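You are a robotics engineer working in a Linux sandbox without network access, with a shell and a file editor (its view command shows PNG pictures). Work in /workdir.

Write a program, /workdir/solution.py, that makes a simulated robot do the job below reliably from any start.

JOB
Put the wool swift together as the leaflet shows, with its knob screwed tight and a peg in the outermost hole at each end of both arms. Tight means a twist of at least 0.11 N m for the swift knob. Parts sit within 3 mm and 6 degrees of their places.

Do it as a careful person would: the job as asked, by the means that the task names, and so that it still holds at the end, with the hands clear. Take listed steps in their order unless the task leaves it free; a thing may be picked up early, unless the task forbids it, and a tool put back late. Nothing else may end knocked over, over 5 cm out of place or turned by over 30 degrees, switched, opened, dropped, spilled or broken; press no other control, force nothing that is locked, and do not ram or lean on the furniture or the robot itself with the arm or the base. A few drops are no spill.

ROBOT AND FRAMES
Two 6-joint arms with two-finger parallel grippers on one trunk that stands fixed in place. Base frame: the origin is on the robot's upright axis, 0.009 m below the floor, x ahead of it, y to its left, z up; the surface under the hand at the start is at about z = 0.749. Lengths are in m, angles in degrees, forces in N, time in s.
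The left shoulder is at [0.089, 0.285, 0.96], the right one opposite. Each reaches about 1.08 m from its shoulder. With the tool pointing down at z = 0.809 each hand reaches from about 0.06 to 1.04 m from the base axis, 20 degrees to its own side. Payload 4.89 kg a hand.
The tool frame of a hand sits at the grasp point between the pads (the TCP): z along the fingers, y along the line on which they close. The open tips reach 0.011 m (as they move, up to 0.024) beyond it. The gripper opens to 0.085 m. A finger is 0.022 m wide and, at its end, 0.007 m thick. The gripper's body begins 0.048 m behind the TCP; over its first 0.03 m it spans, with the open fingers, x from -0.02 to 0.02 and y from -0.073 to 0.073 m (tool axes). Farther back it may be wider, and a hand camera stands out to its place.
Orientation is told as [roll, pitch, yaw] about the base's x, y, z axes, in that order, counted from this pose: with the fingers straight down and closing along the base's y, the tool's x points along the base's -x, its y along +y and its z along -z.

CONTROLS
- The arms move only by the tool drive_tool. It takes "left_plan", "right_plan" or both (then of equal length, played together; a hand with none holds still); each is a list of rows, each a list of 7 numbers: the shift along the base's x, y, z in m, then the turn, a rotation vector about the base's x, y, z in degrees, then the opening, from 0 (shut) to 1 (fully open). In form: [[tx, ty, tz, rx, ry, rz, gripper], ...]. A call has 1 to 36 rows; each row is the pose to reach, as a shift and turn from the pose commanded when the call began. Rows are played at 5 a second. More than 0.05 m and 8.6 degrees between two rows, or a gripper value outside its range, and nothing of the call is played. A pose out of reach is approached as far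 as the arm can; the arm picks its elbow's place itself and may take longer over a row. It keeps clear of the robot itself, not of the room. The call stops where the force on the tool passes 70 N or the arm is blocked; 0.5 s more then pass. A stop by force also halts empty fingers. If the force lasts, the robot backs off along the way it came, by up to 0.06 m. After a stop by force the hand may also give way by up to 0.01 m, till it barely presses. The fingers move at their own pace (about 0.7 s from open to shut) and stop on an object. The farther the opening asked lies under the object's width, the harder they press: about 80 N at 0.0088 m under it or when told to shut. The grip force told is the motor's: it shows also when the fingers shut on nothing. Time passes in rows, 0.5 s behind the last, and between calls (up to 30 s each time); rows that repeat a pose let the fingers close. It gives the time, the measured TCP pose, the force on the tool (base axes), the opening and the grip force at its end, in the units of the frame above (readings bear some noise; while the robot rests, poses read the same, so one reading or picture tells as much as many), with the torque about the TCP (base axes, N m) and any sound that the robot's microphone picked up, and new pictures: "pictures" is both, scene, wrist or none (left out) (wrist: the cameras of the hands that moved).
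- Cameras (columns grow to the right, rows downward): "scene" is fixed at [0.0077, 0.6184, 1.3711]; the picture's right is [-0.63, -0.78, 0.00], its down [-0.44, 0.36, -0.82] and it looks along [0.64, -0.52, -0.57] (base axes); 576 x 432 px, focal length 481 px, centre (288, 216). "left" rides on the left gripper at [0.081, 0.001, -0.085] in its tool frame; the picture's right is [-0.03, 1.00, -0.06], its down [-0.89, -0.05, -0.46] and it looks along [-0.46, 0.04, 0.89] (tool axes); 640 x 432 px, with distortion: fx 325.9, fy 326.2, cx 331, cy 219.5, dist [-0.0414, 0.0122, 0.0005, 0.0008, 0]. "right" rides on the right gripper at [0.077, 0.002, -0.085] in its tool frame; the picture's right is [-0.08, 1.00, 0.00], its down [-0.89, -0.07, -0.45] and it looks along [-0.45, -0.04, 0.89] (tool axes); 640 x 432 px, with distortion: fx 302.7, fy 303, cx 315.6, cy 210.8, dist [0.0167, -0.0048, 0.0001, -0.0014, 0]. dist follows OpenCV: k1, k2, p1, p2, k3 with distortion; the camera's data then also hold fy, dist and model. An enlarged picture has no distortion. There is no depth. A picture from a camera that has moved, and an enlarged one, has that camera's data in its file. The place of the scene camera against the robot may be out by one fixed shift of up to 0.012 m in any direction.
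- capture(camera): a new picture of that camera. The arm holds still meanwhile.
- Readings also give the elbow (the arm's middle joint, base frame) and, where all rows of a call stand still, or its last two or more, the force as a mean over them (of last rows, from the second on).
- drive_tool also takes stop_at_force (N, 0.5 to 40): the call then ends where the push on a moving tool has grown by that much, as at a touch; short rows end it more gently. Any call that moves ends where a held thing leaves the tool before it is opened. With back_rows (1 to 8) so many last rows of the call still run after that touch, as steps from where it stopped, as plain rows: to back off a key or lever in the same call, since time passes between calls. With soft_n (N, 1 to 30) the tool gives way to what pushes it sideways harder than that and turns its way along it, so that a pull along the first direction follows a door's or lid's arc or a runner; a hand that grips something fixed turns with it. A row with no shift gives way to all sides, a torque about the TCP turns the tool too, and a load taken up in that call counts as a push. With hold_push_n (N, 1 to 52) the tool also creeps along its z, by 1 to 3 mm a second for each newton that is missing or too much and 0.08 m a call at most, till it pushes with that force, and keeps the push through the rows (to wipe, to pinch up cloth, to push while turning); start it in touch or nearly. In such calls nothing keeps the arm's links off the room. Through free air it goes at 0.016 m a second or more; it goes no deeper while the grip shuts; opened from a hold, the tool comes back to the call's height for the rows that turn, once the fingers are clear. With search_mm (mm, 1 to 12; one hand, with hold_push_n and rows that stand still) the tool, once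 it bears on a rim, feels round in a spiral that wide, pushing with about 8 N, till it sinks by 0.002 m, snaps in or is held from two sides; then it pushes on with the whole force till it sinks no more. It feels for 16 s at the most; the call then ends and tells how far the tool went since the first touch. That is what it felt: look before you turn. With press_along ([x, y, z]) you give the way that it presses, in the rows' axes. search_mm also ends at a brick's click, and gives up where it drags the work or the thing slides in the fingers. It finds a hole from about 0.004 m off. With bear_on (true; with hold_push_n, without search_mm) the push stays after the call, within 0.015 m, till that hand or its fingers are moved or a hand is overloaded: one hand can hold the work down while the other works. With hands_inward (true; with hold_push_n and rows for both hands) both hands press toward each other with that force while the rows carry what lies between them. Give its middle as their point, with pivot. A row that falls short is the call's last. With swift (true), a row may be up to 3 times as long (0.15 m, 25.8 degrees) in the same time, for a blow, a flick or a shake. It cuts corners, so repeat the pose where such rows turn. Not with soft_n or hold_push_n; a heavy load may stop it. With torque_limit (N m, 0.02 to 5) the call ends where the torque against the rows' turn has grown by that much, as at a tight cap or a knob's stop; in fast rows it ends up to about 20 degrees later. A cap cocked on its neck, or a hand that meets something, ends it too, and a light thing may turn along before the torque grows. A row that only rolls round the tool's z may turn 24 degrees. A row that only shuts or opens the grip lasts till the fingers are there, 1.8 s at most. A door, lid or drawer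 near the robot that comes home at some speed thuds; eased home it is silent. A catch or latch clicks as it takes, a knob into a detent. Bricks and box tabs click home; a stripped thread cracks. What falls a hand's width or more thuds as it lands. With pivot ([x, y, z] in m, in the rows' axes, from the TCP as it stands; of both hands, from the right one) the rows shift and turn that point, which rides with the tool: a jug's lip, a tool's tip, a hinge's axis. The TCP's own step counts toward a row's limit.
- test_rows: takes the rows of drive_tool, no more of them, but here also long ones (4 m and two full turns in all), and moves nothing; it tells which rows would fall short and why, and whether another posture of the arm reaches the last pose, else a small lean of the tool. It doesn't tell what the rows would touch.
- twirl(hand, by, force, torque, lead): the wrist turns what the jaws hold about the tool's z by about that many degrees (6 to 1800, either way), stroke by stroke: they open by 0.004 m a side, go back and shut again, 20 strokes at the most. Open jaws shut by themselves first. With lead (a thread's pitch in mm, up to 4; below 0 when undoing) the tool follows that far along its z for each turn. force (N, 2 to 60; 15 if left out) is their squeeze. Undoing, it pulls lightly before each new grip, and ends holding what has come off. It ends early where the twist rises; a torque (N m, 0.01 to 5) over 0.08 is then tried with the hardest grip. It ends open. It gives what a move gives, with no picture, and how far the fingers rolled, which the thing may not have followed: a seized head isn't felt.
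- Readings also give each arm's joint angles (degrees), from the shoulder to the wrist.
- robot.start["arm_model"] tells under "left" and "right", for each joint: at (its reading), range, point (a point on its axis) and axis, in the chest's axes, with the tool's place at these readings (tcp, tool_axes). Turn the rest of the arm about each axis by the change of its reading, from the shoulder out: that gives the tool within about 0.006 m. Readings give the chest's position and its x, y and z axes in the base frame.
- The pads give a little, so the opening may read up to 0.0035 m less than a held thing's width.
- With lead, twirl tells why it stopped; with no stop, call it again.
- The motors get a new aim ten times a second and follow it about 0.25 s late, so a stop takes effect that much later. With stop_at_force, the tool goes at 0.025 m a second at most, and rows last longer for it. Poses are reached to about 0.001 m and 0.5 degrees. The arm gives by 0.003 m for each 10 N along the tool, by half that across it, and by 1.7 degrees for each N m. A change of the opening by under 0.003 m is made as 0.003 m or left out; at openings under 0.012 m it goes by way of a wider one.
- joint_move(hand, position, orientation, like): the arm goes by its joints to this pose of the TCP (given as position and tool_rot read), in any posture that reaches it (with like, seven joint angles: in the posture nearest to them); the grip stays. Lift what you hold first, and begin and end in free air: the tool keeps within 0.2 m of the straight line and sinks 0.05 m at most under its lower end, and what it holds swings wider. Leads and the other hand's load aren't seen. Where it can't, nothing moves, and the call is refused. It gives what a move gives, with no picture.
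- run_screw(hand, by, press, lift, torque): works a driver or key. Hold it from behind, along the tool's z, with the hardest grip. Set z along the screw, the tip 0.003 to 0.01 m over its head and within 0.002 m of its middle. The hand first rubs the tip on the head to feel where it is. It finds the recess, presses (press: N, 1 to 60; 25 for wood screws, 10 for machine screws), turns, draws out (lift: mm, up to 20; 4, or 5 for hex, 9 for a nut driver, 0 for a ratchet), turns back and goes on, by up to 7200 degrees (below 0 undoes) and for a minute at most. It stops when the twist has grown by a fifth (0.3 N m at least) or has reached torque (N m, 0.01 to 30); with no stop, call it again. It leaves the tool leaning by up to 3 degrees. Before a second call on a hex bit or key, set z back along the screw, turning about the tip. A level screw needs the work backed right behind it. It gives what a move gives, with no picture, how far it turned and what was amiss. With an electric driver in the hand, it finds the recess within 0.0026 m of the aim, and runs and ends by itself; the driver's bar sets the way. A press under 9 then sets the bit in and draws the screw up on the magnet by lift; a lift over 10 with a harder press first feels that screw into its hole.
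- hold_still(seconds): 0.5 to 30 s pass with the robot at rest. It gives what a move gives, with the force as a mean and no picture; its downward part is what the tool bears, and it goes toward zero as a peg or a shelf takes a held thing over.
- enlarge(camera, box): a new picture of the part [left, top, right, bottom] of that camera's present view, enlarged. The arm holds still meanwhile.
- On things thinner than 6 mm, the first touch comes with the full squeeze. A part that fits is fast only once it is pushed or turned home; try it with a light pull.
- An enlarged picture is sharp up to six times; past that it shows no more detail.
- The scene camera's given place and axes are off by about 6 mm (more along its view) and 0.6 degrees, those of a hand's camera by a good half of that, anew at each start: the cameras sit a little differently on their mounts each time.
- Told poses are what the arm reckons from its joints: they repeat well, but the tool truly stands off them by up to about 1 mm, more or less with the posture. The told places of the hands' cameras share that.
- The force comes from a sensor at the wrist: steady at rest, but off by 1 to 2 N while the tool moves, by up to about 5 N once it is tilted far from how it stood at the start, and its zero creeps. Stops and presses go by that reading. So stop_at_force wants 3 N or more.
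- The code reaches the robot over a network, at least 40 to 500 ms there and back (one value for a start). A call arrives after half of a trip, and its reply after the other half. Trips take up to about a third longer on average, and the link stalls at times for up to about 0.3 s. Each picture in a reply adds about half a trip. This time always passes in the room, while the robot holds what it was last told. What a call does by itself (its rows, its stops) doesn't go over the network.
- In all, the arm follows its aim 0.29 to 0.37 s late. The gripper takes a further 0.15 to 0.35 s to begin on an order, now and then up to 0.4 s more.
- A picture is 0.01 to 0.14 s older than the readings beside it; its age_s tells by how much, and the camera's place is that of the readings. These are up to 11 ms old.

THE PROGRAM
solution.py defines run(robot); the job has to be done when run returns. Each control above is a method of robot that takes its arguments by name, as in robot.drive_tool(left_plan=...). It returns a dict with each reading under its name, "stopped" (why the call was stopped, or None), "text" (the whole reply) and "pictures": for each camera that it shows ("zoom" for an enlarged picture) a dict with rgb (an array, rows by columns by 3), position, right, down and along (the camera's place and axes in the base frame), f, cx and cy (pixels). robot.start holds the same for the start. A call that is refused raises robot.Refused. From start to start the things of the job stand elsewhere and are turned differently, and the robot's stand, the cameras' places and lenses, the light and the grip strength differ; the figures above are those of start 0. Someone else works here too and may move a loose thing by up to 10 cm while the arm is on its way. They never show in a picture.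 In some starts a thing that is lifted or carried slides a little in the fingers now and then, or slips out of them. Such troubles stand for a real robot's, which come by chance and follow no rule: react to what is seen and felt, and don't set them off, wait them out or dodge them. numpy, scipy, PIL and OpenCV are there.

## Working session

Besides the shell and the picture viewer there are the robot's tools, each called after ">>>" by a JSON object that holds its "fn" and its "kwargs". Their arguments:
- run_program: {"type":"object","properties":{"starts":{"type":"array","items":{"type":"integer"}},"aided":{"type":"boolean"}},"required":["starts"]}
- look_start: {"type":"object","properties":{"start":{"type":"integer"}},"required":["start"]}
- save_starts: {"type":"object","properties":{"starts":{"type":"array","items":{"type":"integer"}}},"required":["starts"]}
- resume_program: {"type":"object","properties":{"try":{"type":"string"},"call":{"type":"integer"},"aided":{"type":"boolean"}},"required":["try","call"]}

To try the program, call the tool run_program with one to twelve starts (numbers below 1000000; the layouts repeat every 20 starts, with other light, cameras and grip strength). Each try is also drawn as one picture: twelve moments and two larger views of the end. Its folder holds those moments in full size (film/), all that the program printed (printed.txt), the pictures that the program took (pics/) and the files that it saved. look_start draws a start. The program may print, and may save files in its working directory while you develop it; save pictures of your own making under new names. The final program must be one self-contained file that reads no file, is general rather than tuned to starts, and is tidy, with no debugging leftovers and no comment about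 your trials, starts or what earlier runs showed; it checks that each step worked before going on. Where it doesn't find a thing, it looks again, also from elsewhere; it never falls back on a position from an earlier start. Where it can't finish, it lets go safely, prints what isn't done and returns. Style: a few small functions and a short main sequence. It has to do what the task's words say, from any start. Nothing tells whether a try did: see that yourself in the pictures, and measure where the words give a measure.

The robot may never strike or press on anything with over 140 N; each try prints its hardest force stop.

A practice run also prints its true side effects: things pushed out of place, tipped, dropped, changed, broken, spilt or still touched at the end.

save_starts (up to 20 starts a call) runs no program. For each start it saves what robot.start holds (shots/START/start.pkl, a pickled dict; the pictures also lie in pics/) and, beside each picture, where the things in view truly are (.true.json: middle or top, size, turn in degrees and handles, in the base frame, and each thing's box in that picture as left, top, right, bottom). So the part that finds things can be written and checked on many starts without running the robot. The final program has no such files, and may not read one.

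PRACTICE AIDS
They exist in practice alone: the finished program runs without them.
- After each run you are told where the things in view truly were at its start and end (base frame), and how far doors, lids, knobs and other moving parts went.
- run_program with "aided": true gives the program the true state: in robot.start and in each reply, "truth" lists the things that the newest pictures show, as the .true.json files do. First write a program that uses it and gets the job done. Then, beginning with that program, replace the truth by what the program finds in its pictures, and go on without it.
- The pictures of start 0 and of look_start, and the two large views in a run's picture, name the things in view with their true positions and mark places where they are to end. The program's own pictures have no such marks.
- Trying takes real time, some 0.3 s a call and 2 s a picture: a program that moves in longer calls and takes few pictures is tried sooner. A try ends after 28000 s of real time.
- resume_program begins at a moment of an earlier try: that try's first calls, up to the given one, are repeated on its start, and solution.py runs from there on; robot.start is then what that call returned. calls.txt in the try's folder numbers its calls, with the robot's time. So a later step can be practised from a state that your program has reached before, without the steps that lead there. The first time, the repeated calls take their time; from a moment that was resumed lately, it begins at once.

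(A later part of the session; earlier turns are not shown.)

```bash
cd /workdir && cat src/g_handling.py src/h_job.py src/z_debug.py
```

```text
# ---------------------------------------------------------------- handling parts

def headroom(bench, hand):
    """The tool height at which the fingers and what they hold pass over all of the kit."""
    hang = hand.tool.pos[2] - hand.held.bottom if hand.held else FINGER_TIP
    return max(thing.pos[2] for thing in bench.loose + bench.swift) + hang + 0.02


def travel(bench, hand, pose):
    """Move to above a pose, with the other hand out of the way."""
    for other in bench.hands:
        if other is not hand:
            other.park()
    hand.rise(headroom(bench, hand))
    hand.go(pose.raised(headroom(bench, hand) - pose.pos[2]))


def descend(hand, pose):
    if hand.feel_to(pose, step=0.005):
        raise Trouble(f"the {hand.side} hand met something on its way down")


def side_views(bench, hand, thing, yaw):
    """Two close-ups of a thing, which together also tell its height."""
    views = []
    for side in (-0.3, 0.3):
        distance = headroom(bench, hand) + LENS[2] - thing.pos[2]
        travel(bench, hand, viewpoint(thing.pos, spin(yaw * UP), distance, side))
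        views.append(hand.look(thing))
    return views


def look_alikes(kind):
    return next(kinds for kinds in (FEET, ARMS, [kind]) if kind in kinds)


def identify(bench, thing):
    """Measure a thing that the map shows, and tell it from its twin."""
    hand, way = plan_grip(bench, thing)
    views = side_views(bench, hand, thing, way.yaw)
    guesses = [replace(thing, kind=kind) for kind in look_alikes(thing.kind)]
    guesses += [thing.raised(bench.level - thing.bottom)] * (thing.kind == "washer")
    turn = 1.5 if thing.kind in BARS else 15 * (thing.kind == "knob")
    part, support = max((fit(guess, views, (5, 4, 1), (0, 0, turn)) for guess in guesses), key=lambda found: found[1])
    if support < 0.3:
        raise Trouble(f"the {thing.kind} was not seen where the map shows it")
    bench.forget(thing)
    for twin in bench.lying(part.kind):
        twin.kind = thing.kind
    bench.loose.append(part)
    return part


def locate(bench, kind):
    """The loose part of this kind that lies nearest to the swift."""
    for _ in look_alikes(kind):
        part = identify(bench, min(bench.lying(kind), key=lambda thing: min(
            (other.distance(thing.pos) for other in bench.swift), default=0)))
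        if part.kind == kind:
            return part
    raise Trouble(f"no {kind} was seen")


def fetch(bench, part, seat=None):
    """Grip a part and return the hand that holds it."""
    hand, way = plan_grip(bench, part, seat)
    hand.opening = part.size[1] + 2 * FINGER_GAP
    travel(bench, hand, grip_pose(way))
    descend(hand, grip_pose(way).raised(way.pos[2] + FINGER_TIP + 0.012 - grip_pose(way).pos[2]))
    way = measure(way, [hand.look(way)], shift=(2, 2, 0), turn=(0, 0, part.kind in BARS))
    descend(hand, grip_pose(way))
    hand.shut_on(way)
    bench.forget(part)
    bench.taken_from = hand.held
    check_hold(hand)
    return hand


def check_hold(hand):
    """Measure how the part sits in the fingers."""
    hand.held = measure(hand.held, [hand.look(hand.held)], shift=(2, 0.5, 1), turn=(0.3, 1.5, 0.3 * (hand.held.kind in BARS)))


def lower(hand, goal, force=5):
    """Lower the held part till it rests, and tell how far above its goal that is."""
    hand.feel_to(hand.bringing(goal.raised(-5 * MM)), force)
    return hand.held.pos[2] - goal.pos[2]


def release(hand):
    part = hand.held
    hand.set_opening(part.size[1] + 2 * FINGER_GAP)
    return part


def set_down(bench, hand, place):
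    """Lay the held part on the table."""
    place = aligned(place, hand.held)
    travel(bench, hand, hand.bringing(place))
    check_hold(hand)
    descend(hand, hand.bringing(place.raised(0.008)))
    if lower(hand, place) > 3 * MM:
        raise Trouble(f"the {place.kind} did not come down on the table")
    bench.loose.append(release(hand))
    return bench.loose[-1]


def clear_way(bench, seat, site):
    """Set aside the parts that lie where a bar of the swift has to go."""
    for thing in in_the_way(bench, seat):
        part = identify(bench, thing)
        place = free_place(bench, part, plan_grip(bench, part)[0], site)
        set_down(bench, fetch(bench, part, place), place)


# ---------------------------------------------------------------- the job

def set_up_foot(bench):
    """Stand the spindle foot where there is room for the whole swift."""
    locate(bench, "lower arm")
    foot = locate(bench, "spindle foot")
    site = choose_site(bench, foot)
    clear_way(bench, site, site)
    if not np.allclose(site.placed(np.eye(3)), foot.placed(np.eye(3))):
        foot = set_down(bench, fetch(bench, foot, site), site)
    foot = identify(bench, replace(foot, rot=spin(foot.yaw * UP)))
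    bench.forget(foot)
    bench.swift.append(foot)


def next_seat(bench):
    seat = seats(bench.swift[0])[len(bench.swift)]
    return replace(seat, rot=bench.swift[-1].turned(90).rot) if seat.kind == "upper arm" else seat


def thread_on(bench, hand):
    """Bring the held part down over the spindle, till it rests on its seat or on the thread."""
    seat = aligned(next_seat(bench), hand.held)
    if seat.kind == "knob":
        seat = seat.turned(hand.easy_yaw(seat.pos) + 162 - seat.yaw).raised(bench.spindle.pos[2] - seat.bottom - 2.3 * MM)
    tip = measure(bench.spindle, side_views(bench, hand, bench.spindle, seat.yaw), shift=(3, 3, 0.7))
    seat = seat.moved_with(bench.spindle, tip)
    bench.shift_swift(bench.spindle, tip)
    travel(bench, hand, hand.bringing(seat))
    for x, y, turn in ((0, 0, 0), (1.5, 0, 0.7), (-1.5, 0, -0.7), (0, 1.5, 1.4), (0, -1.5, -1.4)):
        entry = seat.changed(np.array([x, y, 0, 0, 0, turn, 0])).raised(tip.pos[2] - seat.bottom)
        descend(hand, hand.bringing(entry.raised(0.012)))
        check_hold(hand)
        for height in (0.007, 0.003):
            descend(hand, hand.bringing(entry.raised(height)))
        gap = lower(hand, entry.raised(seat.pos[2] - entry.pos[2]))
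        if abs(gap) < 2.5 * MM:
            bench.shift_swift(seat, replace(seat, pos=hand.held.raised(-gap).pos))
            return
        hand.rise(hand.bringing(entry).pos[2] + 0.02)
    raise Trouble(f"the {seat.kind} did not go down the spindle")


def screw_down(bench, hand):
    """Turn the held knob stroke by stroke till it is tight. The push keeps the feet from turning along."""
    for _ in range(12):
        start = hand.held
        resisted = any(hand.swing(-157.5, hand.held.pos, 4.5, hold_push_n=20, torque_limit=0.08) for _ in range(2))
        tight = False
        for _ in range(8 * resisted):
            hand.swing(-3, hand.held.pos, 0.8, hold_push_n=20)
            if hand.torque[2] > 0.25:
                tight = True
                break
        hand.drive(np.zeros((5, 6)), hold_push_n=2)
        knob = replace(start, pos=hand.held.pos * (1, 1, 0) + start.pos[2] * UP)
        bench.shift_swift(start, knob)
        if tight:
            return
        release(hand)
        hand.swing((knob.yaw - hand.tool.yaw) % 360, hand.tool.pos, 23)
        knob = replace(knob, rot=spin(knob.yaw * UP)).raised(-PITCH * 315 / 360)
        hand.go(grip_pose(knob))
        hand.shut_on(knob)
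    raise Trouble("the knob did not come tight")


def add_part(bench, kind):
    """Put the next part of the stack on the spindle."""
    part = locate(bench, kind)
    clear_way(bench, next_seat(bench), bench.swift[0])
    hand = fetch(bench, part, next_seat(bench))
    thread_on(bench, hand)
    if kind == "knob":
        screw_down(bench, hand)
    part = release(hand)
    part = replace(part, rot=spin(part.yaw * UP))
    bench.swift.append(part)
    if kind in BARS:
        bench.swift[-1] = measure(part, side_views(bench, hand, part, part.yaw), shift=(1, 1, 1), turn=(0, 0, 2))


def set_peg(bench, index):
    """Stand a peg in the outermost hole at one of the four ends."""
    end = [end for arm in bench.swift[4:6] for end in arm_ends(arm)][index]
    hand = fetch(bench, locate(bench, "peg"), end.beside("peg", z=SIZES["peg"][2]))
    end = measure(end, side_views(bench, hand, end, hand.tool.yaw), shift=(4, 15, 2), turn=(0, 0, 5))
    for _ in range(3):
        seat = aligned(end.beside("peg", z=SIZES["peg"][2]), hand.held)
        travel(bench, hand, hand.bringing(seat))
        descend(hand, hand.bringing(seat.raised(0.03)))
        view = hand.look(end.raised(0.02))
        hand.held = measure(hand.held, [view, hand.look(hand.held)], shift=(1, 0.3, 1), turn=(1, 2, 0))
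        end = measure(end, [view], shift=(1.5, 1.5, 0))
        seat = aligned(end.beside("peg", z=SIZES["peg"][2]), hand.held)
        for height in (0.023, 0.018):
            descend(hand, hand.bringing(seat.raised(height)))
        hand.look(end.raised(0.02))
        hand.feel_to(hand.bringing(seat.raised(0.003)), 3.5, 0.0015)
        fit(end, [hand.look(end.raised(0.02))], shift=(0.5, 0.5, 6))
        hand.feel_to(hand.bringing(seat.raised(-0.012)), 3.5, 0.0015)
        fit(end, [hand.look(end.raised(0.02))], shift=(0.5, 0.5, 6))
        if hand.held.pos[2] < seat.pos[2] + 0.002:
            hand.go(hand.bringing(seat), 0.003)
            bench.swift.append(release(hand))
            hand.look(end.raised(0.02))
            return
    raise Trouble("the peg did not go into its hole")


def run(robot):
    bench = Bench(robot)
    try:
        survey(bench)
        set_up_foot(bench)
        for kind in STACK[1:]:
            add_part(bench, kind)
        for index in range(4):
            set_peg(bench, index)
    except Trouble as trouble:
        print("Not done:", trouble)
        return
    for hand in bench.hands:
        hand.park()


# ================================================================ development only
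import pickle, time, traceback
np.set_printoptions(precision=4, suppress=True, linewidth=200)
_log = open("log.txt", "w"); _rec = {"fits": [], "surveys": []}
def log(*a): print(*a, file=_log, flush=True)
def _meta(v): return ({k: x for k, x in v.picture.items() if k != "rgb"}, v.mount.copy(), len(v.rgb))
def _t(t): return (t.kind, t.pos.copy(), t.rot.copy(), t.scale)
_fit = fit
def fit(thing, views, *a, **kw):
    kw.update(zip(("shift", "turn", "scale"), a))
    t, q = _fit(thing, views, **kw)
    log("  FIT %d %s n=%d q=%.2f" % (len(_rec["fits"]), thing.kind, len(views), q), t.pos, "d", np.round(thing.local(t.pos) * 1000, 1),
        "r", np.round(Rotation.from_matrix(thing.rot.T @ t.rot).as_rotvec(degrees=True), 1), "yaw %.1f s %.3f" % (t.yaw, t.scale))
    _rec["fits"].append((_t(thing), [_meta(v) for v in views], kw, _t(t), q, traceback.extract_stack()[-2].name))
    return t, q
_drive = Hand.drive
def _logged_drive(self, rows, **kw):
    try: return _drive(self, rows, **kw)
    finally:
        r = self.reply
        log("%4d %6.1f %s n=%d" % (self.robot.calls, r["time_s"], self.side[0], len(rows)), self.tool.pos, r[self.side + "_tool_rot"], "w%.1f" % (self.width * 1000), "F", self.force, "Tz", self.torque[2],
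            {k: v for k, v in kw.items() if k != "pivot"} or "", (r["stopped"] or "")[:110])
Hand.drive = _logged_drive
_read = Hand.read
def _kept_read(self, reply): self.reply = reply; _read(self, reply)
Hand.read = _kept_read
_map_init = TableMap.__init__
def _kept_map(self, views, z): _rec["surveys"].append(([_meta(v) for v in views], z)); _map_init(self, views, z)
TableMap.__init__ = _kept_map
_calibrate = calibrate
def calibrate(hand, hole):
    p = _calibrate(hand, hole); log("CAL", hand.side, hand.mount, p.pos, p.scale); return p
class _Counted:
    def __init__(self, robot): self.r, self.calls, self.start, self.Refused = robot, 0, robot.start, robot.Refused
    def __getattr__(self, name):
        def call(**kw):
            self.calls += 1
            r = getattr(self.r, name)(**kw)
            for t in r.get("truth") or []:
                line = (t["name"], t["centre"], t["yaw"], t["tilt"], t["foot_top_z"])
                if str(line) not in _truths: _truths.add(str(line)); log("      TRUTH", *line)
            for k in r:
                if "sound" in k or "heard" in k: log("   SOUND", r[k]); print(self.calls, "sound", r[k])
            return r
        return call
_truths = set()
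def _traced(name):
    f = globals()[name]
    def g(bench, *a, **kw):
        log("==", name, *[getattr(x, "kind", getattr(x, "side", x)) for x in a], "call", bench.hands[0].robot.calls)
        if name in ("add_part", "set_peg", "straighten_arms"):
            _rec.setdefault("states", {})[bench.hands[0].robot.calls] = (name, a, bench.level, bench.scale, [h.mount.copy() for h in bench.hands], [_t(t) for t in bench.swift], [_t(t) for t in bench.loose])
        try: return f(bench, *a, **kw)
        except Trouble as t: log("!! TROUBLE in", name, t); raise
    globals()[name] = g
for _n in "survey locate fetch set_down thread_on screw_down straighten_arms set_peg add_part let_go".split():
    if _n in globals(): _traced(_n)
_run = run
def run(robot):
    t0 = time.time(); robot = _Counted(robot)
    try: _run(robot)
    except Exception as e: print("CRASH", repr(e)[:300], [(f.name, f.lineno) for f in traceback.extract_tb(e.__traceback__)][1:]); log(traceback.format_exc())
    finally:
        pickle.dump(_rec, open("rec.pkl", "wb")); print("calls", robot.calls, "real %.0f s" % (time.time() - t0), "cpu %.0f" % time.process_time())
```

View /workdir/start0/pics/000_scene.png

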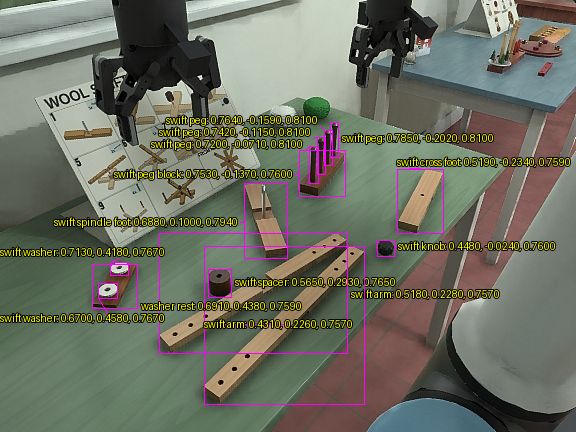

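```bash
cd /workdir && ls runs | tail -30 && ls runs/018_start4 && cat runs/018_start4/printed.txt && cat work/dev.py work/show.py work/pics.py
```

```text
015_start24
015_start25
015_start26
015_start27
015_start28
015_start29
015_start30
016_start31
016_start32
016_start33
016_start34
016_start35
016_start36
016_start37
016_start38
016_start39
017_start0
017_start1
017_start17
017_start2
017_start4
017_start8
018_start0
018_start1
018_start17
018_start2
018_start4
018_start8
019_start8
020_start8
calls.txt
film
film.png
log.txt
pics
printed.txt
rec.pkl
solution.py
calls 490 real 1203 s cpu 32
import json,glob,os,sys,pickle,time
from PIL import Image
for f in sorted(glob.glob('/workdir/src/[a-y]_*.py')): exec(compile(open(f).read(),f,'exec'))
np.set_printoptions(precision=4,suppress=True,linewidth=160)
def load(path,mount=None):
    p=json.load(open(path[:-4]+'.json')); p={k:(np.array(v) if isinstance(v,list) else v) for k,v in p.items()}
    p['rgb']=np.array(Image.open(path).convert('RGB')); return View(p,np.zeros(6) if mount is None else mount)
def overlay(view,*things,gain=1):
    im=np.clip(255*(view.rgb/255.)**(1/gain),0,255).astype(np.uint8).copy()
    for t,c in zip(things,[(255,255,0),(255,0,255),(0,255,255)]):
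        for p in outline(t,view)[0]: cv2.circle(im,tuple(int(round(x*8)) for x in p),9,c,-1,cv2.LINE_AA,3)
    return im
def sheet(ims,name,cols=3,w=640):
    ims=[cv2.resize(i,(w,w*435//640),interpolation=cv2.INTER_AREA) for i in ims]
    while len(ims)%cols: ims.append(ims[0]*0)
    Image.fromarray(np.vstack([np.hstack(ims[i:i+cols]) for i in range(0,len(ims),cols)])).save('/workdir/work/'+name+'.png')
class Rec:
    def __init__(s,run):
        s.run=glob.glob('/workdir/runs/'+run)[0] if not run.startswith('/') else run
        s.r=pickle.load(open(s.run+'/rec.pkl','rb')); s.idx={}
        for f in sorted(glob.glob(s.run+'/pics/*.json')):
            if f.endswith('true.json'): continue
            j=json.load(open(f)); s.idx[s.key(j)]=f[:-5]+'.png'
    def key(s,j): return tuple(np.round([*j['position'],*j['along'],j['cx'],j['cy'],j.get('age_s',0)],4))
    def view(s,m):
        v=load(s.idx[s.key(m[0])],m[1].copy()); v.rgb=v.rgb[:m[2]]; return v
    def fit(s,i):
        g,vs,kw,t,q,who=s.r['fits'][i]; return Thing(*g),[s.view(m) for m in vs],kw,Thing(*t),q
    def survey(s,i=-1):
        vs,z=s.r['surveys'][i]; return [s.view(m) for m in vs],z
def label(im,t): cv2.putText(im,t,(8,30),0,0.9,(0,255,255),2); return im
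exec(open('/workdir/work/dev.py').read())
ims=[]; cols=int(os.environ.get('C',4)); w=int(os.environ.get('W',480))
for a in sys.argv[1:]:
    if '_' in a: R=Rec(a); continue
    g,vs,kw,t,q=R.fit(int(a))
    if os.environ.get('REFIT'): t,q=fit(g,vs,**kw)
    ims+=[label(overlay(v,*([] if os.environ.get('RAW') else [t]),gain=1.4),'%s %s %.2f'%(a,t.kind,q)) for v in vs]
sheet(ims,'o',cols,w)
exec(open('/workdir/work/dev.py').read())
ims=[]
for a in sys.argv[1:]:
    if '_' in a: run=a; continue
    for f in sorted(glob.glob('/workdir/runs/%s/pics/%03d_*.png'%(run,int(a)))):
        im=np.array(Image.open(f).convert('RGB'))[::-1,::-1]; ims.append(label(np.clip(255*(im/255.)**0.75,0,255).astype(np.uint8).copy(),a))
sheet(ims,'o',int(os.environ.get('C',4)),int(os.environ.get('W',400)))
```

```bash
cd /workdir && grep -v TRUTH runs/018_start0/log.txt | tail -75 | cut -c1-220
```

```text
  FIT 22 spindle foot n=2 q=0.86 [0.6889 0.0986 0.7684] d [-0.5 -1.2  0.2] r [ 0.   0.  -0.1] yaw 153.9 s 0.974
  FIT 23 cross foot n=2 q=0.57 [0.6887 0.0987 0.7683] d [-0.2 -1.2  0.2] r [ 0.   0.  -0.1] yaw 153.9 s 0.974
== fetch spindle foot spindle foot call 80
  81  146.8 l n=3 [0.7258 0.0799 0.908 ] [0.0, 0.2, -26.1] w59.2 F [ 0.3  0.  -0.1] Tz 0.01  
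  82  152.0 l n=22 [0.7269 0.0807 0.8039] [0.0, 0.2, -26.1] w59.2 F [ 1.  -0.5  0.5] Tz 0.01 {'stop_at_force': 5} 
  FIT 24 spindle foot n=1 q=0.82 [0.6877 0.0991 0.7684] d [-1.3 -0.1  0. ] r [0. 0. 0.] yaw -26.1 s 0.974
  84  154.5 l n=7 [0.7254 0.0805 0.7767] [-0.1, -0.3, -26.1] w59.2 F [0.4 0.  0.8] Tz 0.01 {'stop_at_force': 5} 
  85  156.7 l n=4 [0.7253 0.0805 0.7767] [-0.1, -0.3, -26.1] w43.2 F [ 1.9 -0.2  0.7] Tz 0.01  
  FIT 25 spindle foot n=1 q=0.80 [0.6872 0.0989 0.769 ] d [-0.4 -0.2  0.6] r [-0.  -0.  -0.2] yaw -26.3 s 0.974
== set_down left spindle foot call 86
  87  159.1 l n=7 [0.7255 0.0804 0.9105] [-0.1, -0.4, -26.1] w43.2 F [ 0.3 -0.2 -1.9] Tz 0.0  
  88  161.9 l n=10 [ 0.601  -0.2471  0.9115] [0.3, 0.1, -65.9] w43.2 F [-0.2  0.3 -1.6] Tz 0.01  
  FIT 26 spindle foot n=1 q=0.76 [ 0.5836 -0.208   0.9041] d [-0.4  0.2  0. ] r [ 0.  -0.1 -0.1] yaw -66.1 s 0.974
  90  168.6 l n=27 [ 0.6019 -0.2473  0.7838] [0.1, 0.4, -65.9] w43.2 F [ 1.2 -0.7 -1.5] Tz 0.03 {'stop_at_force': 5} 
  91  170.3 l n=6 [ 0.6015 -0.2469  0.7771] [-0.3, -0.2, -65.9] w43.2 F [ 0.9  0.6 -2. ] Tz 0.01 {'stop_at_force': 5} stopped in row 6 (left hand): the force on the tool changed by as much as was asked; the commanded pos
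  92  172.3 l n=4 [ 0.6016 -0.2469  0.7771] [-0.3, -0.2, -65.9] w59.6 F [1.3 0.5 0.3] Tz 0.02  
  93  175.5 l n=12 [ 0.6013 -0.2473  1.0298] [-0.3, -0.2, -65.9] w59.6 F [ 0.9 -1.1 -0.1] Tz 0.0  
  94  180.9 l n=23 [0.4195 0.6003 1.0802] [0.0, 0.1, -0.1] w59.6 F [ 0.4 -0.9  0.2] Tz 0.01  
  95  184.2 r n=12 [ 0.5286 -0.2464  0.9073] [-0.1, 0.1, -66.3] w85.3 F [ 0.1 -0.1 -0.3] Tz 0.0  
  97  186.2 r n=5 [ 0.6499 -0.1931  0.9077] [-0.1, 0.1, -66.2] w85.3 F [-0.3  0.1  0.1] Tz 0.01  
  FIT 27 spindle foot n=2 q=0.81 [ 0.5845 -0.2092  0.7681] d [ 1.3 -0.1 -1.5] r [0.  0.  0.1] yaw -66.1 s 0.974
  FIT 28 cross foot n=2 q=0.51 [ 0.5841 -0.2082  0.7681] d [ 0.3 -0.1 -1.4] r [0.  0.  0.1] yaw -66.1 s 0.974
== add_part cross foot call 98
== locate cross foot call 98
  99  189.0 r n=7 [ 0.4627 -0.2726  0.9076] [0.0, -0.2, -65.9] w85.3 F [ 0.6  0.4 -0.2] Tz 0.0  
 101  191.0 r n=5 [ 0.5849 -0.2185  0.9076] [0.0, 0.0, -65.9] w85.3 F [-0.1  0.2 -0.5] Tz 0.01  
  FIT 29 spindle foot n=2 q=0.51 [ 0.5186 -0.2339  0.768 ] d [-0.1 -0.2 -0.2] r [ 0.  0. -0.] yaw 113.9 s 0.974
  FIT 30 cross foot n=2 q=0.99 [ 0.5186 -0.2338  0.768 ] d [-0.  -0.2 -0.2] r [ 0.  0. -0.] yaw 113.9 s 0.974
== fetch cross foot cross foot call 102
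 103  196.4 r n=20 [ 0.5151 -0.1994  0.9076] [0.1, -0.1, 83.9] w59.2 F [-0.1 -0.3  0. ] Tz 0.0  
 104  198.1 r n=5 [ 0.5021 -0.1952  0.9077] [0.0, -0.1, 113.6] w59.2 F [ 0.3  0.1 -0.7] Tz 0.0  
 105  203.4 r n=22 [ 0.501  -0.1957  0.8035] [0.1, -0.1, 114.0] w59.2 F [0.2 0.2 0. ] Tz 0.02 {'stop_at_force': 5} 
  FIT 31 cross foot n=1 q=1.00 [ 0.5184 -0.2341  0.768 ] d [-0.2  0.2  0. ] r [ 0.  0. -0.] yaw 113.9 s 0.974
 107  205.9 r n=7 [ 0.5014 -0.1957  0.7766] [-0.1, 0.3, 114.0] w59.2 F [-0.1 -0.1  0.1] Tz 0.01 {'stop_at_force': 5} 
 108  208.3 r n=4 [ 0.5013 -0.1956  0.7767] [0.0, 0.3, 114.1] w42.8 F [ 0.   0.  -0.2] Tz 0.02  
  FIT 32 cross foot n=1 q=0.94 [ 0.5183 -0.234   0.7687] d [-0.1  0.2 -0.2] r [ 0.  -0.2 -0.1] yaw 114.0 s 0.974
== thread_on right call 109
 110  210.7 r n=7 [ 0.5012 -0.1963  0.911 ] [0.0, 0.2, 114.1] w42.8 F [-0.4  0.  -1.4] Tz -0.01  
 111  215.5 r n=20 [ 0.5197 -0.1867  0.9109] [0.2, 0.2, -32.2] w42.8 F [-0.3  0.4 -1.2] Tz 0.0  
 112  219.9 r n=18 [ 0.5357 -0.1782  0.9107] [0.0, -0.1, -156.2] w42.8 F [-0.6  0.  -1.4] Tz 0.0  
 114  221.7 r n=4 [ 0.5735 -0.2663  0.9116] [0.1, -0.1, -156.2] w42.8 F [-0.2  0.5 -1.1] Tz 0.0  
  FIT 33 spindle n=2 q=0.86 [ 0.5842 -0.2086  0.8384] d [-0.6 -0.   0.2] r [0. 0. 0.] yaw -66.1 s 0.974
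 116  223.5 r n=3 [ 0.5461 -0.2253  0.9115] [0.0, 0.4, -156.1] w42.8 F [ 0.2  0.1 -1. ] Tz 0.01  
 117  225.9 r n=8 [ 0.546  -0.2257  0.8776] [0.0, 0.4, -156.1] w42.8 F [ 0.7  0.2 -1. ] Tz 0.01 {'stop_at_force': 5} 
  FIT 34 cross foot n=1 q=0.93 [ 0.5846 -0.2086  0.8694] d [-0.2 -0.1 -0.3] r [-0.  0.  0.] yaw -156.2 s 0.974
 119  227.4 r n=2 [ 0.5459 -0.2256  0.8738] [0.0, 0.2, -155.7] w42.8 F [ 0.  -0.1 -1.3] Tz 0.01 {'stop_at_force': 5} 
 120  228.6 r n=2 [ 0.5455 -0.2258  0.8691] [0.0, 0.1, -156.2] w42.8 F [ 0.2  0.5 -1.1] Tz 0.02 {'stop_at_force': 5} 
 121  231.3 r n=34 [ 0.5452 -0.2249  0.8463] [0.0, 0.4, -156.2] w42.8 F [ 0.3  0.1 -0.2] Tz 0.01 {'stop_at_force': 5} stopped in row 10 (right hand): the force on the tool changed by as much as was asked; the commanded p
 122  232.7 r n=3 [ 0.5448 -0.2255  0.8858] [0.0, 0.3, -156.2] w42.8 F [ 0.   0.1 -1.8] Tz -0.01  
 123  234.0 r n=3 [ 0.5447 -0.227   0.8784] [0.0, 0.0, -155.1] w42.8 F [-0.2  1.  -0.9] Tz 0.03 {'stop_at_force': 5} 
  FIT 35 cross foot n=1 q=0.88 [ 0.5831 -0.2094  0.8699] d [ 0.   0.2 -0. ] r [ 0.   0.1 -0. ] yaw -155.2 s 0.974
 125  235.7 r n=3 [ 0.5448 -0.227   0.8735] [0.0, 0.0, -155.1] w42.8 F [-0.3  0.2 -1.1] Tz 0.02 {'stop_at_force': 5} 
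 126  236.9 r n=2 [ 0.5441 -0.2265  0.8694] [0.0, 0.0, -155.1] w42.8 F [-0.4  0.2 -0.9] Tz 0.01 {'stop_at_force': 5} 
 127  239.6 r n=34 [ 0.5448 -0.2262  0.8465] [0.0, -0.1, -155.6] w42.8 F [ 0.2  0.6 -1.6] Tz 0.0 {'stop_at_force': 5} stopped in row 10 (right hand): the force on the tool changed by as much as was asked; the commanded p
 128  240.9 r n=3 [ 0.5441 -0.2264  0.8865] [0.0, -0.1, -155.6] w42.8 F [-0.1  0.3 -1.7] Tz -0.01  
 129  242.3 r n=3 [ 0.5465 -0.225   0.8788] [-0.3, 0.2, -156.7] w42.8 F [ 0.  -0.1 -0.9] Tz 0.02 {'stop_at_force': 5} 
  FIT 36 cross foot n=1 q=0.87 [ 0.5851 -0.2083  0.8703] d [ 0.1 -0.2 -0.1] r [-0.   0.2 -0. ] yaw -156.8 s 0.974
 131  244.0 r n=3 [ 0.5475 -0.2241  0.8731] [0.4, -0.1, -156.7] w42.8 F [-0.3  0.2 -0.9] Tz 0.02 {'stop_at_force': 5} 
 132  245.2 r n=2 [ 0.5467 -0.2246  0.8697] [0.0, -0.4, -156.7] w42.8 F [-0.2  0.8 -1.2] Tz 0.02 {'stop_at_force': 5} 
 133  247.1 r n=34 [ 0.547  -0.2246  0.8571] [0.0, -0.3, -156.7] w42.8 F [ 0.3  0.4 -0.1] Tz 0.0 {'stop_at_force': 5} stopped in row 6 (right hand): the force on the tool changed by as much as was asked; the commanded po
 134  248.5 r n=3 [ 0.5468 -0.2246  0.887 ] [0.0, -0.4, -156.7] w42.8 F [ 0.  -0.2 -1.9] Tz -0.01  
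 135  249.8 r n=3 [ 0.5471 -0.2283  0.8779] [0.1, 0.1, -154.1] w42.8 F [-0.7  0.6 -1. ] Tz 0.02 {'stop_at_force': 5} 
  FIT 37 cross foot n=1 q=0.86 [ 0.5845 -0.21    0.8697] d [ 0.4 -0.1  0.3] r [-0.   0.2 -0. ] yaw -154.2 s 0.974
 137  251.4 r n=2 [ 0.5476 -0.2274  0.8741] [-0.3, -0.2, -154.6] w42.8 F [-0.5  0.3 -1. ] Tz 0.0 {'stop_at_force': 5} 
 138  252.6 r n=2 [ 0.5469 -0.2282  0.8693] [0.4, -0.5, -154.6] w42.8 F [-0.6  0.  -1.2] Tz 0.02 {'stop_at_force': 5} 
 139  254.5 r n=34 [ 0.5468 -0.2285  0.8574] [0.3, -0.4, -154.7] w42.8 F [-0.1 -0.2  0.2] Tz 0.01 {'stop_at_force': 5} stopped in row 6 (right hand): the force on the tool changed by as much as was asked; the commanded p
 140  255.9 r n=3 [ 0.5467 -0.2284  0.8861] [0.3, -0.6, -154.6] w42.8 F [-0.1  0.3 -1.7] Tz 0.0  
 141  257.2 r n=3 [ 0.545  -0.2225  0.8788] [-0.3, -0.4, -157.3] w42.8 F [ 0.  -0.3 -1.3] Tz 0.01 {'stop_at_force': 5} 
  FIT 38 cross foot n=1 q=0.85 [ 0.5836 -0.2067  0.87  ] d [-0.2  0.5 -0.2] r [0.  0.1 0. ] yaw -157.4 s 0.974
 143  258.9 r n=3 [ 0.5455 -0.2237  0.874 ] [0.1, -0.3, -157.3] w42.8 F [-0.2  0.  -1. ] Tz 0.0 {'stop_at_force': 5} 
 144  260.1 r n=2 [ 0.545  -0.2228  0.869 ] [0.1, -0.3, -157.3] w42.8 F [-0.1 -0.3 -1.1] Tz 0.0 {'stop_at_force': 5} 
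 145  262.1 r n=34 [ 0.5448 -0.2228  0.857 ] [0.1, -0.2, -157.3] w42.8 F [0.  0.5 1. ] Tz 0.01 {'stop_at_force': 5} stopped in row 7 (right hand): the force on the tool changed by as much as was asked; the commanded pose
 146  263.5 r n=3 [ 0.5448 -0.2227  0.8868] [0.1, -0.3, -157.3] w42.8 F [-0.6  0.3 -2.1] Tz -0.01  
!! TROUBLE in thread_on the cross foot did not go down the spindle
!! TROUBLE in add_part the cross foot did not go down the spindle
```

View /workdir/runs/018_start4/film.png

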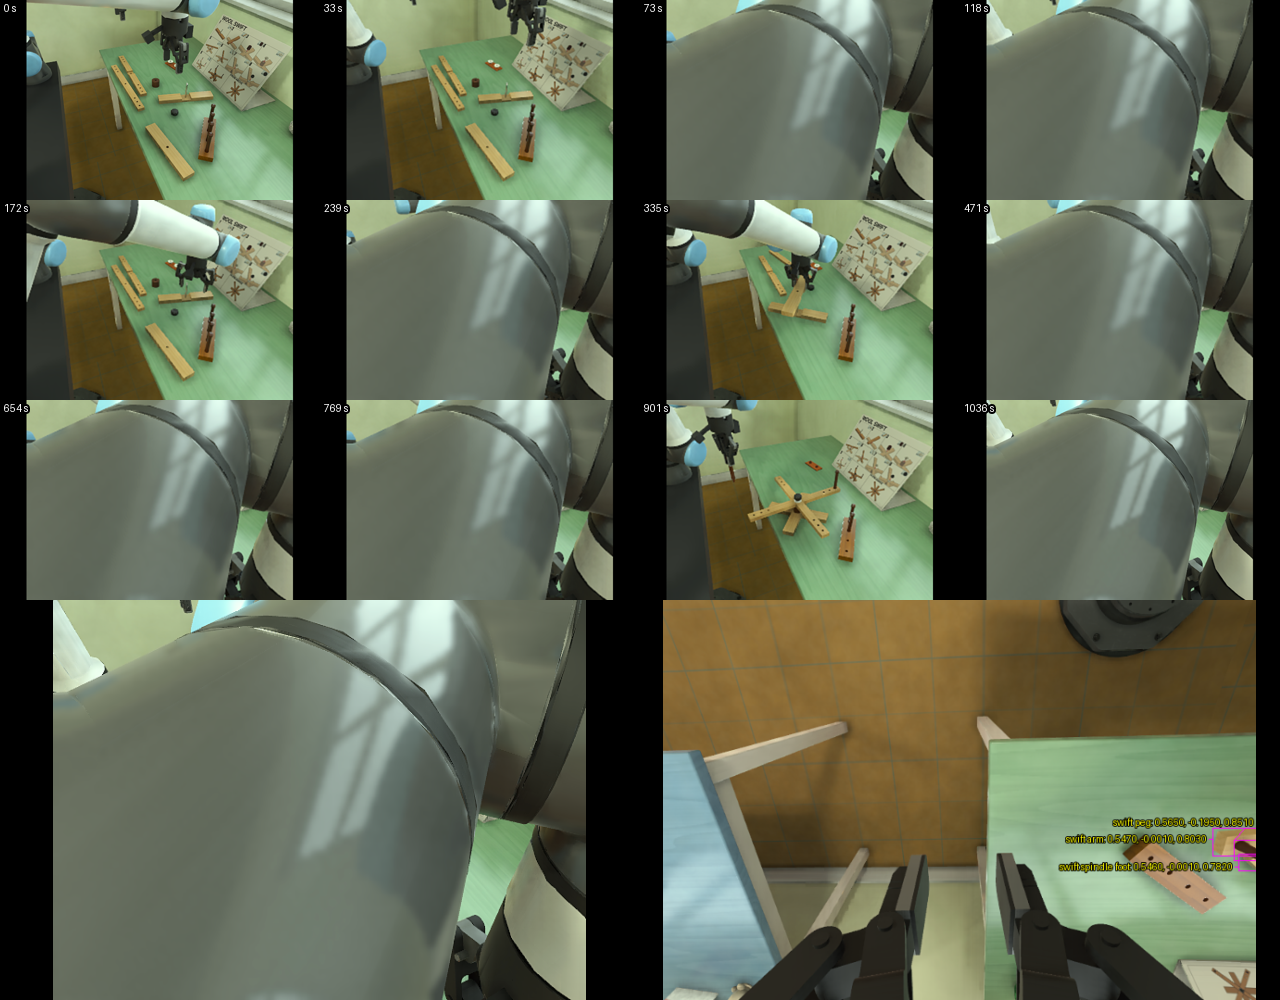

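```bash
cd /workdir && grep -n "thread_on" runs/018_start2/log.txt | head -3; awk '/== thread_on/{c++} c==2' runs/018_start2/log.txt | grep -v TRUTH | head -30 | cut -c1-200; sed -n 118,123p runs/018_start0/calls.txt | cut -c1-300
cat > solution.py <<'EOF'
import numpy as np
def run(robot):
    def show(r): print(r["time_s"], r["right_position"], r["right_tool_rot"], r["right_ft_force"], r["right_wrist_torque"], r["stopped"]); 
    show(robot.start)
    robot.enlarge(camera="right", box=[200,100,440,280])
    r=robot.drive_tool(right_plan=[[0,0,0,0,0,0,0]]*4, hold_push_n=5); show(r)
    r=robot.drive_tool(right_plan=[[0,0,0,0,0,0,0]]*2, hold_push_n=8, search_mm=3); show(r); print(r["text"])
    robot.enlarge(camera="right", box=[200,100,440,280])
EOF
```

```text
127:== thread_on right call 113
169:== thread_on right call 140
224:== thread_on left call 177
== thread_on right call 140
 141  259.8 r n=7 [ 0.8121 -0.2035  0.9294] [0.0, 0.0, -11.7] w42.3 F [-0.1  0.7  0.4] Tz -0.03  
 142  261.5 r n=4 [ 0.7006 -0.2002  0.9297] [0.0, -0.1, -11.7] w42.3 F [0.3 0.9 0.3] Tz 0.01  
 144  263.4 r n=4 [ 0.7206 -0.1018  0.929 ] [-0.1, 0.1, -11.7] w42.3 F [ 0.5  0.5 -0.5] Tz -0.01  
  FIT 41 spindle n=2 q=0.96 [ 0.6816 -0.1444  0.8468] d [-0.5  0.3  0. ] r [0. 0. 0.] yaw -56.0 s 1.074
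 146  265.2 r n=3 [ 0.6812 -0.1441  0.9298] [-0.1, 0.0, -11.7] w42.3 F [-0.6  0.7  0.3] Tz 0.0  
 147  267.9 r n=9 [ 0.681  -0.1436  0.8943] [0.3, -0.5, -11.7] w42.3 F [-0.5  0.6  0.3] Tz 0.01 {'stop_at_force': 5} 
  FIT 42 spacer n=1 q=0.74 [ 0.6811 -0.1441  0.8955] d [-0.2 -0.3  0.1] r [-0.  -0.1 -0. ] yaw -11.7 s 1.074
 149  269.6 r n=3 [ 0.6817 -0.1439  0.889 ] [-0.1, 0.1, -11.7] w42.3 F [-0.6  0.8 -0.4] Tz 0.02 {'stop_at_force': 5} 
 150  270.9 r n=2 [ 0.6818 -0.1439  0.885 ] [-0.1, 0.1, -11.7] w42.3 F [ 0.4 -0.1  0. ] Tz 0.0 {'stop_at_force': 5} 
 151  273.0 r n=30 [ 0.6815 -0.1441  0.8703] [0.2, -0.4, -11.7] w42.3 F [-0.2  0.9  0. ] Tz -0.02 {'stop_at_force': 5} stopped in row 7 (right hand): the force on the tool changed by as much as was as
 152  274.4 r n=3 [ 0.6816 -0.1439  0.9021] [0.2, -0.4, -11.7] w42.3 F [-0.1  0.5 -0.2] Tz -0.01  
 153  275.9 r n=3 [ 0.683  -0.1448  0.8947] [-0.1, 0.2, -11.1] w42.3 F [0.7 0.9 0.4] Tz -0.01 {'stop_at_force': 5} 
  FIT 43 spacer n=1 q=0.74 [ 0.683  -0.1452  0.8958] d [-0.2  0.1 -0.1] r [-0.  0. -0.] yaw -11.1 s 1.074
 155  277.6 r n=3 [ 0.683  -0.1448  0.8887] [0.2, -0.4, -11.1] w42.3 F [0.  0.1 0.5] Tz -0.01 {'stop_at_force': 5} 
 156  278.9 r n=2 [ 0.6823 -0.1433  0.8857] [-0.3, -0.3, -10.6] w42.3 F [0.3 0.9 1. ] Tz 0.0 {'stop_at_force': 5} 
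 157  280.2 r n=30 [ 0.6822 -0.1433  0.8818] [-0.3, -0.2, -10.6] w42.3 F [-0.8  0.8  1.8] Tz 0.0 {'stop_at_force': 5} stopped in row 3 (right hand): the force on the tool changed by as much as was ask
 158  281.5 r n=2 [ 0.6832 -0.1438  0.9024] [-0.1, 0.1, -10.6] w42.3 F [-0.4  1.1  0.1] Tz -0.02  
 159  282.9 r n=3 [ 0.6797 -0.1441  0.8945] [0.3, -0.5, -12.6] w42.3 F [-0.5  1.1 -0.3] Tz -0.01 {'stop_at_force': 5} 
  FIT 44 spacer n=1 q=0.76 [ 0.6797 -0.1442  0.8957] d [-0.   0.3  0.1] r [ 0. -0.  0.] yaw -12.6 s 1.074
 161  284.8 r n=3 [ 0.6802 -0.143   0.8889] [-0.1, 0.1, -12.6] w42.3 F [-0.4  0.2 -0.1] Tz 0.01 {'stop_at_force': 5} 
 162  286.0 r n=2 [ 0.6804 -0.1443  0.8852] [-0.1, 0.1, -12.1] w42.3 F [-0.2  1.3  0.6] Tz -0.01 {'stop_at_force': 5} 
 163  292.6 r n=30 [ 0.6799 -0.1442  0.8059] [0.4, -0.1, -12.6] w42.3 F [0.1 0.5 1.4] Tz 0.0 {'stop_at_force': 5} stopped in row 30 (right hand): the force on the tool changed by as much as was asked;
 164  294.6 r n=4 [ 0.6799 -0.1442  0.8059] [0.4, -0.1, -12.6] w59.2 F [0.2 0.7 0.7] Tz 0.0  
== add_part washer call 164
== locate washer call 164
 165  297.5 r n=10 [ 0.6799 -0.1441  1.0297] [0.4, -0.1, -12.6] w59.2 F [ 0.3  0.4 -0.8] Tz -0.01  
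 166  301.4 r n=15 [ 0.4197 -0.6002  1.0801] [-0.2, -0.2, -0.2] w59.2 F [0.3 0.5 0.6] Tz -0.02  
 167  305.8 l n=17 [0.9357 0.2823 0.9178] [-0.1, 0.2, 75.4] w85.2 F [-0.4 -0.3 -0.5] Tz -0.01  
 169  307.8 l n=5 [0.7987 0.317  0.9175] [-0.1, -0.2, 75.4] w85.2 F [ 0.3 -0.7 -0.2] Tz 0.01  
118 226.0 s enlarge
119 227.4 s drive_tool
120 228.6 s drive_tool
121 231.3 s drive_tool
122 232.7 s drive_tool
123 234.0 s drive_tool
```

>>> {"fn": "resume_program", "kwargs": {"try": "018_start0", "call": 121, "aided": true}}

```text
start 0: the program ran to its end; ended at 255 s after 4 calls; force stops 0; side effects: sw foot is still touched; picture: runs/021_start0/film.png
truly, at the start (base frame, m): swift spindle foot middle [0.688, 0.1, 0.794], turned -26.0 degrees; swift cross foot middle [0.519, -0.234, 0.759], turned -66.0 degrees; swift spacer middle [0.565, 0.293, 0.765], turned -63.0 degrees; swift arm middle [0.518, 0.228, 0.757], turned -87.0 degrees; swift arm middle [0.431, 0.226, 0.757], turned -77.0 degrees; swift washer middle [0.67, 0.458, 0.767], turned 47.0 degrees; swift washer middle [0.713, 0.418, 0.767], turned -151.0 degrees; swift peg middle [0.72, -0.071, 0.81], turned 72.0 degrees; swift peg middle [0.742, -0.115, 0.81], turned 171.0 degrees; swift peg middle [0.764, -0.159, 0.81], turned 30.0 degrees; swift peg middle [0.785, -0.202, 0.81], turned -33.0 degrees; swift knob middle [0.448, -0.024, 0.76], turned -113.0 degrees; swift peg block middle [0.753, -0.137, 0.76], turned -64.0 degrees; washer rest middle [0.691, 0.438, 0.759], turned -43.0 degrees
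truly, at the end (base frame, m): swift spindle foot middle [0.581, -0.209, 0.794], turned -66.0 degrees; swift cross foot middle [0.58, -0.209, 0.759], turned 23.0 degrees; swift spacer middle [0.565, 0.293, 0.765], turned -63.0 degrees; swift arm middle [0.518, 0.228, 0.757], turned -87.0 degrees; swift arm middle [0.431, 0.226, 0.757], turned -77.0 degrees; swift washer middle [0.67, 0.458, 0.767], turned 47.0 degrees; swift washer middle [0.713, 0.418, 0.767], turned -151.0 degrees; swift peg middle [0.72, -0.071, 0.81], turned 72.0 degrees; swift peg middle [0.742, -0.115, 0.81], turned 171.0 degrees; swift peg middle [0.764, -0.159, 0.81], turned 30.0 degrees; swift peg middle [0.785, -0.202, 0.81], turned -33.0 degrees; swift knob middle [0.448, -0.024, 0.76], turned -113.0 degrees; swift peg block middle [0.753, -0.137, 0.76], turned -64.0 degrees
231.3 [0.5455, -0.225, 0.8462] [0.0, 0.4, -156.2] [0.3, 0.1, -0.2] [-0.04, 0.01, 0.01] stopped in row 10 (right hand): the force on the tool changed by as much as was asked; the commanded pose now lies on the row's line, as far along as the tool got
233.1 [0.5449, -0.2254, 0.8418] [0.0, 0.3, -156.2] [0.5, 0.5, -1.2] [-0.03, 0.01, 0.02] None
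255.1 [0.5419, -0.226, 0.7764] [0.1, 0.4, -156.6] [1.2, -1.2, 7.3] [0.17, 0.15, 0.04] None
time_s: 255.1
left_position: [0.4198, 0.6003, 1.0799]
left_tool_rot: [0.0, 0.2, -0.1]
left_ft_force: [0.4, -0.1, 0.0]
left_mean force: [0.69, -0.13, -0.01]
left_wrist_torque: [0.01, 0.06, -0.01]
left_width: 0.0596
left_finger_force: 0.0
left_joint angles: [-46.0, -14.8, 0.0, 112.0, 97.0, 90.1, -46.1]
left_elbow: [-0.0113, 0.3369, 1.3711]
right_position: [0.5419, -0.226, 0.7764]
right_tool_rot: [0.1, 0.4, -156.6]
right_ft_force: [1.2, -1.2, 7.3]
right_mean force: [-0.29, 0.03, 4.89]
right_wrist_torque: [0.17, 0.15, 0.04]
right_width: 0.0432
right_finger_force: 77.6
right_joint angles: [6.9, 25.4, 0.0, 120.8, 146.6, 89.9, 163.5]
right_elbow: [0.24, -0.3909, 1.3441]
right joints allow a turn about the tool's z of: [10.0, -330.0]
the right tool went since the first touch: [-0.0031, -0.0006, -0.0003]
chest position: [-0.0001, -0.0002, 0.9599]
chest axes: [[1.0, 0.0, 0.0001], [0.0, 1.0, 0.0], [-0.0001, 0.0, 1.0]]
```

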